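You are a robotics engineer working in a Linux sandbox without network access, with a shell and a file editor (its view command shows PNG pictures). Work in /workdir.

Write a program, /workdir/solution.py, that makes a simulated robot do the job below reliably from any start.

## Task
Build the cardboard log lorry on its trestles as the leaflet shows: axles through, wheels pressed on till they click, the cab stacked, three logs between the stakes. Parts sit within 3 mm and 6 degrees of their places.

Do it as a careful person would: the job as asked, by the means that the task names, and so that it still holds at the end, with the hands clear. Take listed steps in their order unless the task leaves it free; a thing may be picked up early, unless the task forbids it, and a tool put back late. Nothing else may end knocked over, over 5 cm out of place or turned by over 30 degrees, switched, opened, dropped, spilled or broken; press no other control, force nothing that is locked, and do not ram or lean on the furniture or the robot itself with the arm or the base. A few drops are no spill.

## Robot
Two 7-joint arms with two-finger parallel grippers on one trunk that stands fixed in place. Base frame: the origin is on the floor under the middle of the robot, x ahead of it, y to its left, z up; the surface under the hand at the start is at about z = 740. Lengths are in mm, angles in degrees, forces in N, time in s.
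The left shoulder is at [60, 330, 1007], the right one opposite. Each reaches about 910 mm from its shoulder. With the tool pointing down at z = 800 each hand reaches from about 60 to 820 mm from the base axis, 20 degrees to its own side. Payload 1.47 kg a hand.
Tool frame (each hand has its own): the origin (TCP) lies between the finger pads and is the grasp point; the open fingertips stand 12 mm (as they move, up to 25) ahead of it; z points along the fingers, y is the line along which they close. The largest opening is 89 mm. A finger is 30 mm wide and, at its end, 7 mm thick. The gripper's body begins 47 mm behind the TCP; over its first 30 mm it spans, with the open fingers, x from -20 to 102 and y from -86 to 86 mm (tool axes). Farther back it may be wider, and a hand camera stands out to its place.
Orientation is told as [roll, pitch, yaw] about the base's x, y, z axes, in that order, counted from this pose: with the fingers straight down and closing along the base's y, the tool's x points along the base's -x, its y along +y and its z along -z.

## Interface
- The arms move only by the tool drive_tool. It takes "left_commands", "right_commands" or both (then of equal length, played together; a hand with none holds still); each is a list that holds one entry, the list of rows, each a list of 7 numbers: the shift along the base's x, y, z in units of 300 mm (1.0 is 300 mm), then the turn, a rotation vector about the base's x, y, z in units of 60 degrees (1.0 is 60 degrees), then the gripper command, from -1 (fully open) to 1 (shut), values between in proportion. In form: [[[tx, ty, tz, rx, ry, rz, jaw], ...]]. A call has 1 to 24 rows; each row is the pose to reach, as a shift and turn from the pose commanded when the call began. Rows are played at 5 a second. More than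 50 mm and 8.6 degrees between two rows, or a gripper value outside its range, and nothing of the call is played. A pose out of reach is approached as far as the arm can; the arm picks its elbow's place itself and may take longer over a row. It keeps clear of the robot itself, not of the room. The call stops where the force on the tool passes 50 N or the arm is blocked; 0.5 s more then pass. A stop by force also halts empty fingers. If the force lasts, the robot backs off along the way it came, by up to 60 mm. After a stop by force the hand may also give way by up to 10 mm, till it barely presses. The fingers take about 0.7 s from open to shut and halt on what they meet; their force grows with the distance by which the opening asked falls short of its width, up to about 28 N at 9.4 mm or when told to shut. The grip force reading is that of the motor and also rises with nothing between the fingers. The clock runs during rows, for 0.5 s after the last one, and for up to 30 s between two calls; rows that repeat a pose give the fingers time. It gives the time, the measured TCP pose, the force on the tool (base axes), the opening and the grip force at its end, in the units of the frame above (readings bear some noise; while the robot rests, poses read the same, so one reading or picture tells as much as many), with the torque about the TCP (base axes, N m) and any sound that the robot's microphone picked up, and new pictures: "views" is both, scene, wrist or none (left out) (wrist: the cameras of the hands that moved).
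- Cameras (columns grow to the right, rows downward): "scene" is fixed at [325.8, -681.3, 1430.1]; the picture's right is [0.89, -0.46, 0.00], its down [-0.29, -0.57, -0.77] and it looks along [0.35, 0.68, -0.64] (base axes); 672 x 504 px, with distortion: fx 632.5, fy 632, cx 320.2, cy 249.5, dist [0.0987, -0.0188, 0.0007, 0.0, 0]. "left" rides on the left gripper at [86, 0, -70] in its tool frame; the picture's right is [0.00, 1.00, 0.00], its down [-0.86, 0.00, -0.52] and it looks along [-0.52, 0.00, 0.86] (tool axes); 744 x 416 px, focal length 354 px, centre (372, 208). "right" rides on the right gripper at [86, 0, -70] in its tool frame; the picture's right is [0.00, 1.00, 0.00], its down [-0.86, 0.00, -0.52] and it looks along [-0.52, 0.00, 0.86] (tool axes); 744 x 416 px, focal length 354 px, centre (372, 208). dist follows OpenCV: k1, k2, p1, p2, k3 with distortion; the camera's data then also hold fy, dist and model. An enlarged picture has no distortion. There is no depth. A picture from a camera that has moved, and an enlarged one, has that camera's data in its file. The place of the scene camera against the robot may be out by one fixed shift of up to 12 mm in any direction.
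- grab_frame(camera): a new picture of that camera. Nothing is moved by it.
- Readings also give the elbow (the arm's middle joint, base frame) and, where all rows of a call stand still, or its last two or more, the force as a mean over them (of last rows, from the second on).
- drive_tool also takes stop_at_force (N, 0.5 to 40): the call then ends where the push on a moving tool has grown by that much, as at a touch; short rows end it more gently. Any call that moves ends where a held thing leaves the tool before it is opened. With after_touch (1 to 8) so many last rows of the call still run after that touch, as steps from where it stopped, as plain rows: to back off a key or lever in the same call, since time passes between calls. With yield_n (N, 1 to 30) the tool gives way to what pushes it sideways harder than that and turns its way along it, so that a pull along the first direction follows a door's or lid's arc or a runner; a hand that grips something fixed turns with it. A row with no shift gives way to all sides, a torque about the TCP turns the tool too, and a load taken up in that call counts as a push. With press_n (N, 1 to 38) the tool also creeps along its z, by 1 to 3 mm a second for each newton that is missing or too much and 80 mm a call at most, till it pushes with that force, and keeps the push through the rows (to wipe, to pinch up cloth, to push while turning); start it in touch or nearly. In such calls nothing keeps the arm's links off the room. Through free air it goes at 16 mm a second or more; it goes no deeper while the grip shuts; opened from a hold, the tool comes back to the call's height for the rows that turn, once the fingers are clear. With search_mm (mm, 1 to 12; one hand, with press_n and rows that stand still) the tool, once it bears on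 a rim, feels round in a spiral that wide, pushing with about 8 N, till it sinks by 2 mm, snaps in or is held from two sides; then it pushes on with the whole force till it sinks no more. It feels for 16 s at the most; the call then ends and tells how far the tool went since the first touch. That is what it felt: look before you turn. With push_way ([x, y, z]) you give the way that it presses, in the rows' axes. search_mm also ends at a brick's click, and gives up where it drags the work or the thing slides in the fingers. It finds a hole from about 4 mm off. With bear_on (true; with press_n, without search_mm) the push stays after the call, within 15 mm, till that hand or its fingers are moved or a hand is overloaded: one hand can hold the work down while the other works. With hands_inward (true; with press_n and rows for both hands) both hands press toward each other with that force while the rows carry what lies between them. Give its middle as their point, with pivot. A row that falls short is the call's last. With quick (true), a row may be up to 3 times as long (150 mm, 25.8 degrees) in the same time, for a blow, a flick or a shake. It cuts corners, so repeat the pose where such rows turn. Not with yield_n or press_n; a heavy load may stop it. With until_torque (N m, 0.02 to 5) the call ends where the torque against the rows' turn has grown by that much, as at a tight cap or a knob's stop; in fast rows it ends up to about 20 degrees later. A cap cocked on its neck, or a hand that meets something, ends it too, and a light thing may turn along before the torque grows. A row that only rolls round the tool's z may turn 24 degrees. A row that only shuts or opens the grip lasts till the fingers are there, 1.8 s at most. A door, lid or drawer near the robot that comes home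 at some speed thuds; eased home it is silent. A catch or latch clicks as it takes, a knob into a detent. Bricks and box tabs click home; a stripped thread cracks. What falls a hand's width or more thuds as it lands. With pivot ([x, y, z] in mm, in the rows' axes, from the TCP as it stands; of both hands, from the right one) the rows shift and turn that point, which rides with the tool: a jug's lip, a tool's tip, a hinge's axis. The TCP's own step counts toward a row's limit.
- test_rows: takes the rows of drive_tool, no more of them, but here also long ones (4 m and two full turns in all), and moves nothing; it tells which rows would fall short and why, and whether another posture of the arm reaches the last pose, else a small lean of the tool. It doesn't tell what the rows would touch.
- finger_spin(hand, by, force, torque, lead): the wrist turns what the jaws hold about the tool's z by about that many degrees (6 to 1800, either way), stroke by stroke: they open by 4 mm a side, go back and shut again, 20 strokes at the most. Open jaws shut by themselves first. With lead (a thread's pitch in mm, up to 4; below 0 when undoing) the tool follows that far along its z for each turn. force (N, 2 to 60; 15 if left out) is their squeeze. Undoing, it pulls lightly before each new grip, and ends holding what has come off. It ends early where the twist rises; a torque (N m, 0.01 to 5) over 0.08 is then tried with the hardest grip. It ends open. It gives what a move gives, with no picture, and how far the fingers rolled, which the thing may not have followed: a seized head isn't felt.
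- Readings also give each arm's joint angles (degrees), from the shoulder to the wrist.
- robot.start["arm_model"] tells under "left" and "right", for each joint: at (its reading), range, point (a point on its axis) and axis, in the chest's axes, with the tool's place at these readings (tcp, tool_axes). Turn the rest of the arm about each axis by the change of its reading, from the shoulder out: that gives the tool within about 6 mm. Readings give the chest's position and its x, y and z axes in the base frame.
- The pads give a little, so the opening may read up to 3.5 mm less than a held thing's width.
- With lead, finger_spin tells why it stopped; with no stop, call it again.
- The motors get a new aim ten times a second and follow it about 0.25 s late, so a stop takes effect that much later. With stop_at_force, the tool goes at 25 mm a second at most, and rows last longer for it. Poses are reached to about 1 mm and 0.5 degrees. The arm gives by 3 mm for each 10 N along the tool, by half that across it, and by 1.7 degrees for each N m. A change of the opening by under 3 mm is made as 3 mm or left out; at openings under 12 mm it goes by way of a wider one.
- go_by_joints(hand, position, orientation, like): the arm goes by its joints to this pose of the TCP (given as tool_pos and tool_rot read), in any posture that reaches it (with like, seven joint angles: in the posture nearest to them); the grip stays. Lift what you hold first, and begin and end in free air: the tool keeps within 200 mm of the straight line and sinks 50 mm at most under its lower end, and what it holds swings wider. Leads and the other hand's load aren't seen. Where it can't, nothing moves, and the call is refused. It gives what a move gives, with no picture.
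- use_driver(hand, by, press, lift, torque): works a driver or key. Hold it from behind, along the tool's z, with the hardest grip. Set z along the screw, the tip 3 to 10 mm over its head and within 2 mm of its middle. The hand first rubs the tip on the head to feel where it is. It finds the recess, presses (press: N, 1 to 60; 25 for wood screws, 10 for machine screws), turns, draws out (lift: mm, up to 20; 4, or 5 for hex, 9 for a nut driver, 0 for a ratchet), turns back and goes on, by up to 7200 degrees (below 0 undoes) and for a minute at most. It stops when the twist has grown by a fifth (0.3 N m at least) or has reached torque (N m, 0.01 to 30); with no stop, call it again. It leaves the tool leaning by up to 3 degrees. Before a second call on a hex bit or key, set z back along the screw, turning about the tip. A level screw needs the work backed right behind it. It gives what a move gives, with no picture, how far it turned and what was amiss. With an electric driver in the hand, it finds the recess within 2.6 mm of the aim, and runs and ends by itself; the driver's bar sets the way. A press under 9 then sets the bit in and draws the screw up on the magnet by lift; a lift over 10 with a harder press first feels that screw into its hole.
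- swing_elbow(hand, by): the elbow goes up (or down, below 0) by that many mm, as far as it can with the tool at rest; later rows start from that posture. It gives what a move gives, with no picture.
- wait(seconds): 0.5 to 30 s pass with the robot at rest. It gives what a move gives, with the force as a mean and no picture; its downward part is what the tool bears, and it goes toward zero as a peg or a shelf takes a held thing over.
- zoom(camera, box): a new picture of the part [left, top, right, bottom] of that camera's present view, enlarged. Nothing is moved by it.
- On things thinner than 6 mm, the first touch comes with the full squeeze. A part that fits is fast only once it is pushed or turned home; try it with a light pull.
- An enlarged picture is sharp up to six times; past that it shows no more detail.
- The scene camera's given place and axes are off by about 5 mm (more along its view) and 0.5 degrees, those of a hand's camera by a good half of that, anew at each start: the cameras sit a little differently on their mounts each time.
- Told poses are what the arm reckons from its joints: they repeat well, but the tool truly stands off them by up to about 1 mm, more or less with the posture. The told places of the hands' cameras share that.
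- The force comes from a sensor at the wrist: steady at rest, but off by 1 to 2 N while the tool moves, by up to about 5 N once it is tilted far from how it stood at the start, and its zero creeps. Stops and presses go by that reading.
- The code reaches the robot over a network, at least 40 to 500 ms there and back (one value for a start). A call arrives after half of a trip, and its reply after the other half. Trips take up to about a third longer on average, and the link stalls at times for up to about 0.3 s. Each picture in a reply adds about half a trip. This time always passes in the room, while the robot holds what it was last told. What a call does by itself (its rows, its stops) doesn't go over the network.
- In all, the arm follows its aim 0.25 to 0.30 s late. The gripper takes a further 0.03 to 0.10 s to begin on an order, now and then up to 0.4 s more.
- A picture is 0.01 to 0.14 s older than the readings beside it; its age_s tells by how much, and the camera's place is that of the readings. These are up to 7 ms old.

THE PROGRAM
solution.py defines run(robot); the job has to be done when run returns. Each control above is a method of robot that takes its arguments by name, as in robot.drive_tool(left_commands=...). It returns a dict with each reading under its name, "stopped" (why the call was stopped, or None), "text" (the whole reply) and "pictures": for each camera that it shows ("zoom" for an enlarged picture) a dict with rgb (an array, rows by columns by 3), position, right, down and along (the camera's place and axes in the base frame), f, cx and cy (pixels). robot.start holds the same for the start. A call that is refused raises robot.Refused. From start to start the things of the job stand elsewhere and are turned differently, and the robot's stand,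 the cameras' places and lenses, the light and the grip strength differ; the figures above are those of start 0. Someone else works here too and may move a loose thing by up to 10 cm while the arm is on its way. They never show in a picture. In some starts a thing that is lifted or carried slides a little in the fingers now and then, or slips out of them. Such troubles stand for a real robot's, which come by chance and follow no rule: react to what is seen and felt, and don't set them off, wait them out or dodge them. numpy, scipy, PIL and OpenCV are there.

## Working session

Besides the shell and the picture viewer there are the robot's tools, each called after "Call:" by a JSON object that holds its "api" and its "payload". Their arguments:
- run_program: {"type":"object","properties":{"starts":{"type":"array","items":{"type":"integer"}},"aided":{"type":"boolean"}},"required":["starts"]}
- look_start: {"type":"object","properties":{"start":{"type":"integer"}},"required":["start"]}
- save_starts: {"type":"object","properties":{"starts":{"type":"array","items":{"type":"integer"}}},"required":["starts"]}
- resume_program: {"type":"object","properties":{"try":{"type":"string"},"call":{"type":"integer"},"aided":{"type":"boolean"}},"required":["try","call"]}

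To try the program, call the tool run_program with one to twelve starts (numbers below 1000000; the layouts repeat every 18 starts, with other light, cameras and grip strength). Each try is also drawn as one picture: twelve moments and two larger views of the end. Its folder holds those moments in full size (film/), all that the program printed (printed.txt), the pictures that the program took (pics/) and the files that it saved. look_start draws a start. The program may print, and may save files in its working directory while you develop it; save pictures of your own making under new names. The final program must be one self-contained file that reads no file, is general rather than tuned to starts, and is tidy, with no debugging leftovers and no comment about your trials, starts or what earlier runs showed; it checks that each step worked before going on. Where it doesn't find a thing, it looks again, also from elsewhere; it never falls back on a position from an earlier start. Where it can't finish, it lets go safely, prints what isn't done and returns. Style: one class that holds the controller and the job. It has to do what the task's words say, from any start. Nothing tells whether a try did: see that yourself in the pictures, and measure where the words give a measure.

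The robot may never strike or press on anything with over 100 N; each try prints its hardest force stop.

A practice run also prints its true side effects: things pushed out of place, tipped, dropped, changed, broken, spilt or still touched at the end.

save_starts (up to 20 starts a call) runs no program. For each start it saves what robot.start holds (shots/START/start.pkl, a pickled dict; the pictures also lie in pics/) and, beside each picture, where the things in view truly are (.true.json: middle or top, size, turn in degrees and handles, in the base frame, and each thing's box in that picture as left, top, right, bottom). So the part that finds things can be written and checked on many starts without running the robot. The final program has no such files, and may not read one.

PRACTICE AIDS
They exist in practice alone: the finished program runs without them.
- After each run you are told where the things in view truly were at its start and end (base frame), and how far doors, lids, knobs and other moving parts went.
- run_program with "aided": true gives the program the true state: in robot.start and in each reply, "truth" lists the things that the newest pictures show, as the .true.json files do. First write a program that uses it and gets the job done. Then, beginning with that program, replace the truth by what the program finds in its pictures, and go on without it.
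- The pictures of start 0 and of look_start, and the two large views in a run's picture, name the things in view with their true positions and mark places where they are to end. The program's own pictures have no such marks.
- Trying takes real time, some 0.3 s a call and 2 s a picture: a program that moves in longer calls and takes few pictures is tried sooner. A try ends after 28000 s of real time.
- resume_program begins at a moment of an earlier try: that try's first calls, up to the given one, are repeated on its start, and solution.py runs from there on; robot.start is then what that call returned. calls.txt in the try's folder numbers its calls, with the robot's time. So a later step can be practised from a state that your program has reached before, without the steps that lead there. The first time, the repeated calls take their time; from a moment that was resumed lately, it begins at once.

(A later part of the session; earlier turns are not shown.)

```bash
        soft = [solid for other in movable for solid in part_boxes(other.kind, other.pose)]
        cloud = skin(hand_boxes(np.eye(4), opening))
        best = (np.inf, None, -np.inf)
        for same in symmetries(part.kind):
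            tool = level(part.kind, frame) @ same @ grasp
            cost = (0.03 * angle(tool[:3, 2], -Z) + 0.15 * abs(90 - angle(tool[:3, 1], Z))
                    + 0.01 * abs(self.wrist(hand, tool)[0] - self.wrist(hand, near)[0])
                    + 0.1 * max(abs(self.wrist(hand, tool)[0] - 180) - 135, 0))
            if cost < best[0] and self.reaches(hand, tool) and abs(tool[2, 1]) < 0.7:
                back = self.way_up(tool) if way is None else way
                points = np.vstack([apply(tool, cloud) + k * back for k in (0, 8, 20)])
                room = gaps(points, fixed)
                cost += np.sum(0.2 * np.maximum(7 - room, 0) + 25 * np.maximum(0.6 - room, 0))
                cost += np.sum(np.clip(2 * (7 - gaps(points, soft)), 0, 14))
                if cost < best[0]:
                    best = (cost, tool, room.min())
        return best

    @staticmethod
    def way_up(tool):
        """The steepest way along which open fingers leave what lies between them."""
        return unit(Z - tool[:3, 1] * tool[2, 1])

    def plan(self, hand, part, goal, way):
        """The best grasp with which the hand can both take the part and hold it at the goal."""
        best = SimpleNamespace(cost=np.inf)
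        for grasp, width, cost in grasps(part.kind):
            if cost < best.cost:
                pick = self.stance(hand, part, part.pose, grasp, width + 9, None, self.tool(hand))
                if cost + pick[0] < best.cost:
                    put = self.stance(hand, part, goal, grasp, width + 3, way, pick[1])
                    if cost + pick[0] + put[0] < best.cost:
                        best = SimpleNamespace(cost=cost + pick[0] + put[0], hand=hand, grasp=grasp, width=width,
                                               pick=pick[1], put=put[1], room=pick[2])
        return best

    def seat_pose(self, seat):
        """Where the seat now is; a wheel's seat is on its axle."""
        if seat.kind == "wheel":
            return self.axle_of(seat).pose @ pose(-2 * WHEEL_Y * Y)
        return self.chassis.pose @ seat.pose

    def axle_of(self, seat):
        return next(other.part for other in self.seats if other.kind == "axle" and other.pose[0, 3] == seat.pose[0, 3])

    def hand_at(self, frame):
        return "left" if frame[1, 3] > 0 else "right"

    def work_zones(self):
        """The room that axles and wheels need, where they lie and on their way to the chassis."""
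        zones = [box(level(part.kind, part.pose), (-34, -34, -25), (34, 34, 25)) for part in self.loose("wheel", "axle")]
        for seat in self.seats:
            if seat.part is None and seat.kind in ("wheel", "axle"):
                zones.append(box(self.chassis.pose @ seat.pose, (-32, 0, -25), (32, seat.way[1] * (seat.mouth + 45), 25)))
        return zones

    def free_spot(self, part, hand):
        """A clear place on the hand's side of the mat to lay the part, resting as it should."""
        rest, _ = resting_poses(part.kind)[0 if part.kind != "roof" else 1]
        spots = lattice(np.arange(-110, 111, 10), SIDE[hand] * np.arange(-60, 311, 10), [20])
        room = np.minimum(distances(spots, self.things(part) + self.holders), distances(spots, self.work_zones()) + 12)
        spot = spots[np.argmax(np.minimum(room, 66) - 0.01 * norm(spots - part.pose[:3, 3]))]
        return pose(spot * [1, 1, 0] - middle_of(part.kind) * [1, 1, 0]) @ rest

    # ------------------------------------------------------------------------------------------ handling

    def pick(self, part, plan):
        """Take the part as planned. Tells whether the hand now holds it."""
        hand, up = plan.hand, self.way_up(plan.pick)
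        part.pose = plan.pick @ inv(plan.grasp)
        self.gap[hand] = WIDE_OPEN if part.kind in BLOCKS else plan.width + 24
        if not self.travel(hand, moved(plan.pick, (62 - min(plan.pick[2, 3], 35)) * up + 15 * Z), [plan.pick]):
            return False
        view = self.look(hand)
        if not self.refit([view], part, (3, 3, 0.4, 0.5, 0.5, 3)):
            self.forget(part)
            return False
        tool = part.pose @ plan.grasp
        self.gap[hand] = plan.width + 9
        self.steer(hand, moved(tool, 24 * up))
        if not self.steer(hand, tool, pace=5, stop_at_force=TOUCH):
            self.back_off(hand, 40 * up)
            self.forget(part)
            return False
        grasp = inv(part.pose) @ self.tool(hand)
        self.grip(hand, max(plan.width - SQUEEZE[part.kind], 0))
        force, opening = self.reply[hand + "_grasp_force"], self.opening(hand)
        self.load[hand], part.state = SimpleNamespace(part=part, grasp=grasp, force=force, opening=opening,
                                                      width=plan.width), "held"
        if force < 3 or not 0.4 * plan.width < opening < plan.width + 2:
            self.lose(hand)
            return False
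        self.back_off(hand, 18 * Z, pace=5)
        return True

    def let_go(self, hand, state):
        load, self.load[hand] = self.load[hand], None
        load.part.pose, load.part.state = self.tool(hand) @ inv(load.grasp), state
        self.grip(hand, load.width + (3 if load.width > 12 else 8))

    def lose(self, hand):
        """Give up a load that is not in the fingers as it should be, and draw the hand back."""
        part = self.load[hand].part
        self.let_go(hand, "loose")
        self.forget(part)
        self.back_off(hand, 45 * Z)

    def lay_down(self, hand, goal):
        """Set the load down on the mat."""
        load = self.load[hand]
        tool = self.stance(hand, load.part, goal, load.grasp, load.width + 3, None, self.tool(hand))[1]
        if tool is None or not self.travel(hand, moved(tool, 50 * Z), [tool]):
            return False
        self.move(hand, moved(tool, 0.3 * Z), pace=5, stop_at_force=TOUCH)
        self.let_go(hand, "loose")
        self.back_off(hand, 15 * Z, 30 * Z)
        return True

    def set_aside(self, part):
        hand = self.hand_at(part.pose)
        spot = self.free_spot(part, hand)
        goals = [moved(spot @ pose(middle_of(part.kind)), turn=yaw * Z) @ pose(-middle_of(part.kind)) for yaw in (0, 90, 180, 270)]
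        plan, goal = min(((self.plan(hand, part, goal, None), goal) for goal in goals), key=lambda entry: entry[0].cost)
        if np.isfinite(plan.cost) and self.pick(part, plan) and not self.lay_down(hand, goal):
            self.lose(hand)

    def in_the_way(self, part, seat, plan):
        """A loose block that hinders this plan, if there is one."""
        needed = hand_boxes(plan.pick, plan.width + 9) + (self.work_zones() if seat.kind in ("wheel", "axle") else [])
        for other in self.loose("bonnet", "window"):
            if other is not part and gaps(skin(part_boxes(other.kind, other.pose)), needed).min() < 1.5:
                return other
        return None

    def release_pose(self, hand, seat, way):
        """The tool's pose at which the load is let go, and how far short of its seat that is."""
        load = self.load[hand]
        for short in seat.shorts:
            _, tool, room = self.stance(hand, load.part, moved(self.seat_pose(seat), short * way), load.grasp,
                                        load.width + 3, way, self.tool(hand))
            if room > 0.4:
                return tool, short
        return None, 0

    def insert(self, hand, seat):
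        """Bring the load to its seat, sight it in, slide it home and let go. Tells whether all of that went well."""
        part, way = self.load[hand].part, self.chassis.pose[:3, :3] @ seat.way
        for _ in range(4):
            tool, short = self.release_pose(hand, seat, way)
            if tool is None:
                return False
            ready = moved(tool, (seat.mouth + 12 - short) * way)
            if norm((ready - self.tool(hand))[:3, 3]) > 15:
                if not self.travel(hand, moved(ready, 40 * Z * (way[2] < 0.5)), [tool]):
                    return False
                if way[2] < 0.5 and not self.move(hand, ready, pace=5, stop_at_force=TOUCH):
                    self.back_off(hand, 45 * Z)
                    return False
            part.pose = self.tool(hand) @ inv(self.load[hand].grasp)
            post = self.vantage(OTHER[hand], part, [self.tool(hand), tool]) if part.kind != "log" else None
            if post is not None:
                self.gap[OTHER[hand]] = WIDE_OPEN
                self.travel(OTHER[hand], post)
            views = self.measure(hand, post is not None) if self.holds(hand) else None
            if views is None:
                return False
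            if seat.kind == "wheel":
                self.refit(views, self.axle_of(seat), (0.2, 2, 0.2, 0.2, 0.01, 0.2), enlarge=False)
                self.brace(OTHER[hand], self.axle_of(seat).pose, Y, 0.3)
            tool, short = self.release_pose(hand, seat, way)
            if tool is None:
                return False
            if self.slide_in(hand, tool, way, seat.mouth - short):
                self.let_go(hand, "fitted")
                part.pose = moved(self.seat_pose(seat), short * way * (way[2] < 0.5))
                self.back_off(hand, *([12 * way, 14 * (way + Z)] if way[2] < 0.5 else [16 * way, 26 * way]))
                return True
            if not self.holds(hand):
                return False
            self.move(hand, moved(self.aimed(hand), ((ready - self.aimed(hand))[:3, 3] @ way) * way), pace=5)
        return False

    def slide_in(self, hand, tool, way, depth):
        """Steer the load up to the mouth, `depth` before the tool's last pose, and slide it in while it goes lightly."""
        for before in (7, 4, 1.5):
            if not self.steer(hand, moved(tool, (depth + before) * way), pace=5, stop_at_force=TOUCH):
                return False
        end = moved(tool, self.lag(hand))
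        return (self.move(hand, moved(end, max(depth - 4, 0) * way), pace=1.5, stop_at_force=TOUCH)
                and (self.move(hand, end, pace=4, stop_at_force=FIRM) or (self.tool(hand) - tool)[:3, 3] @ way < 1.5))

    def brace(self, hand, hub, way, gap):
        """Bring the shut fingers to that gap from a wheel's hub, on its side `way`."""
        tool, out = pusher(hub, way), hub[:3, :3] @ way
        self.gap[hand] = 0
        if norm((tool - self.tool(hand))[:3, 3]) > 12:
            self.travel(hand, moved(tool, 14 * out + 35 * Z), [tool])
            self.move(hand, moved(tool, 10 * out), pace=5, stop_at_force=TOUCH)
        return self.steer(hand, moved(tool, gap * out), pace=3, stop_at_force=TOUCH)

    def push_axle(self, hand, seat):
        """Push an axle the rest of its way with the shut fingers."""
        self.brace(hand, seat.part.pose, Y, 2)
        seat.part.pose = self.seat_pose(seat)
        self.steer(hand, pusher(moved(seat.part.pose, 0.4 * seat.part.pose[:3, 1]), Y), pace=3, stop_at_force=FIRM)
        self.back_off(hand, 10 * seat.part.pose[:3, 1], 20 * Z + 10 * seat.part.pose[:3, 1])

    def press_wheel(self, hand, seat):
        """Press the wheel on between both hands, a little harder each time, till it clicks."""
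        axle, wheel = self.axle_of(seat), seat.part
        self.brace(OTHER[hand], axle.pose, Y, 0.3)
        self.brace(hand, wheel.pose, -Y, 1)
        inward = {hand: axle.pose[:3, 1], OTHER[hand]: -axle.pose[:3, 1]}
        rest = {each: self.force(each) for each in SIDE}
        hubs = {each: self.tool(each) for each in SIDE}
        lags = {each: self.lag(each) for each in SIDE}
        pressure, clicked = 0.0, False
        for _ in range(24):
            hubs[hand] = moved(hubs[hand], ((self.tool(hand) - hubs[hand])[:3, 3] @ inward[hand]) * inward[hand])
            goals = {}
            for each in SIDE:
                push, axis = (pressure + 6) * inward[each], hubs[each][:3, 2]
                goals[each] = moved(hubs[each], lags[each] + GIVE * (push + axis * (axis @ push)))
            self.drive({each: [(goals[each])] * 2 for each in SIDE})
            pressure = np.mean([(rest[each] - self.force(each)) @ inward[each] for each in SIDE])
            clicked = "click" in self.reply["text"].lower()
            if clicked or pressure > 38 or self.reply["stopped"]:
                break
        ends = {each: moved(hubs[each], lags[each]) for each in SIDE}
        self.drive({each: [ends[each]] + [moved(ends[each], -k * inward[each] + max(k - 8, 0) * 2 * Z) for k in (3, 8, 14, 20)]
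                    for each in SIDE})
        wheel.pose = self.seat_pose(seat)
        return clicked

    # ------------------------------------------------------------------------------------------ the job

    def check(self, hand, seat):
        """Look whether the seat's part sits in its place."""
        views = [self.look(hand)]
        self.refit_chassis(views)
        if not self.refit(views, seat.part, (2, 2, 1, 1, 1, 1)):
            return False
        distance, turn = offset(seat.kind, seat.part.pose, self.seat_pose(seat))
        return distance < 2.5 and turn < 5

    def install(self, seat):
        """Fetch a part and fit it to the seat; look for it again and start over when that goes wrong."""
        near = self.seat_pose(seat)[:3, 3]
        for _ in range(8):
            if sum(part.kind == seat.kind for part in self.parts) < KIT[seat.kind]:
                self.search(seat.kind, near)
            way = self.chassis.pose[:3, :3] @ seat.way
            goal = moved(self.seat_pose(seat), seat.shorts[-1] * way)
            options = []
            for part in self.loose(seat.kind):
                hand = self.hand_at(goal if way[2] < 0.5 else part.pose)
                plan = self.plan(hand, part, goal, way)
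                options.append((plan.cost + 0.01 * norm((part.pose - goal)[:3, 3]), part, plan))
            if not options:
                break
            cost, part, plan = min(options, key=lambda option: option[0])
            if not np.isfinite(cost):
                break
            hindrance = self.in_the_way(part, seat, plan)
            if hindrance:
                self.set_aside(hindrance)
                continue
            hand, near = plan.hand, part.pose[:3, 3]
            if not self.pick(part, plan):
                continue
            if not self.insert(hand, seat):
                near = self.tool(hand)[:3, 3]
                if not (self.holds(hand) and self.lay_down(hand, self.free_spot(part, hand))):
                    self.lose(hand)
                continue
            seat.part = part
            if seat.kind == "axle":
                self.push_axle(hand, seat)
            if seat.kind == "wheel":
                self.press_wheel(hand, seat)
            if self.check(hand, seat):
                return
            print("check failed", seat.name)
            return
        raise RuntimeError(f"the {seat.name} could not be fitted")

    def build(self):
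        try:
            if self.chassis is None:
                self.survey()
            for seat in self.seats:
                if seat.part is None:
                    self.install(seat)
        except (RuntimeError, self.robot.Refused) as trouble:
            print("Stopped:", trouble)
        for hand in SIDE:
            self.park(hand)
        undone = [seat.name for seat in self.seats if seat.part is None]
        print("Not done: " + ", ".join(undone) if undone else "The lorry is built.")


def run(robot):
    LorryBuilder(robot).build()
E
python3 - <<'E'
s=open('a_geom.py').read()
s=s.replace('''TABLE_TOP, MAT_THICKNESS,''','''SHOULDERS = {"left": np.array([60.0, 330.0, 1007.0]), "right": np.array([60.0, -330.0, 1007.0])}
WRIST = (247.0, 76.0)          # the wrist's centre: behind the TCP, and beside the tool's axis
GIVE = 0.15                    # how the arm gives across the tool, mm per N; twice that along it
WIDE_OPEN = 89.0
TOUCH, FIRM = 4.0, 8.0         # forces at which careful moves stop

TABLE_TOP, MAT_THICKNESS,''')
s=s.replace('''"wheel": 2, "stake": 4}
''','''"wheel": 2, "stake": 4}
# By how much the fingers are told to close under a part's width.
SQUEEZE = {"bonnet": 5.0, "window": 5.0, "roof": 5.0, "log": 3.5, "stake": 10.0, "wheel": 15.0, "axle": 15.0}
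''')
s=s.replace('''def finger_boxes(tool, opening):
    tip, gap = fingertip(opening), opening / 2
    return [box(tool, (-half, s * (gap + inner), z0), (half, s * (gap + outer), z1)) for s in (-1, 1)
            for inner''','''def finger_boxes(tool, opening, margin=0.0):
    tip, gap = fingertip(opening), opening / 2
    return [box(tool, (-half - margin, s * (gap + inner), z0), (half + margin, s * (gap + outer + margin), z1 + margin))
            for s in (-1, 1)
            for inner''')
s=s.replace("def hand_boxes(tool, opening):","def hand_boxes(tool, opening, margin=0.0):").replace("return finger_boxes(tool, opening) + [","return finger_boxes(tool, opening, margin) + [")
s=s.replace('''def hidden(points, eye, boxes):''','''def gaps(points, boxes):
    """For each box, its distance from the nearest point; far ones are only estimated."""
    middle, out = points.mean(axis=0), []
    radius = norm(points - middle).max()
    for solid in boxes:
        rough = distances(middle, [solid]) - radius
        out.append(rough if rough > 50 else distances(points, [solid]).min())
    return np.array(out)


def hidden(points, eye, boxes):''')
s=s.replace('''    return (low + high) / 2


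''','''    return (low + high) / 2


# The mat, the table, and the room behind the mat in which the leaflet leans.
SURROUNDINGS = [box(np.eye(4), (*-MAT_HALF, -50), (*MAT_HALF, 0)),
                box(np.eye(4), (-900, -900, -90), (900, 900, -MAT_THICKNESS)),
                box(pose((MAT_HALF[0] + 55, 0, 0), 20 * Y), (0, -500, 0), (300, 500, 320))]


''',1)
s=s.replace("slopes, gaps, blurs = [], [], []","slopes, errors, blurs = [], [], []").replace("gaps.append((offsets","errors.append((offsets").replace("slopes, gaps, blurs = np.vstack(slopes), np.concatenate(gaps),","slopes, errors, blurs = np.vstack(slopes), np.concatenate(errors),").replace("(gaps - slopes @ step)","(errors - slopes @ step)").replace("(weights * gaps)","(weights * errors)")
s=s.replace('''    turns = [0 * X] if kind == "roof" else [0 * X, 90 * X, 90 * Y, -90 * Y]
''','''    if kind == "roof":
        return [(pose(8 * Z), half), (np.eye(4), half)]
    turns = [0 * X, 90 * X, 90 * Y, -90 * Y]
''')
s=s.replace("if len(points) > 1:","if len(points) > 2:")
open('a_geom.py','w').write(s)
E
grep -n "gaps" a_geom.py; python3 - <<'E'
import pickle,cv2,numpy as np
d=pickle.load(open('/workdir/shots/5/start.pkl','rb'))
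cv2.imwrite('/tmp/m.png',np.hstack([cv2.copyMakeBorder(d['pictures'][k]['rgb'],0,504-d['pictures'][k]['rgb'].shape[0],0,0,0) for k in('scene','right')])[...,::-1])
E
```

```text
182:def gaps(points, boxes):
```

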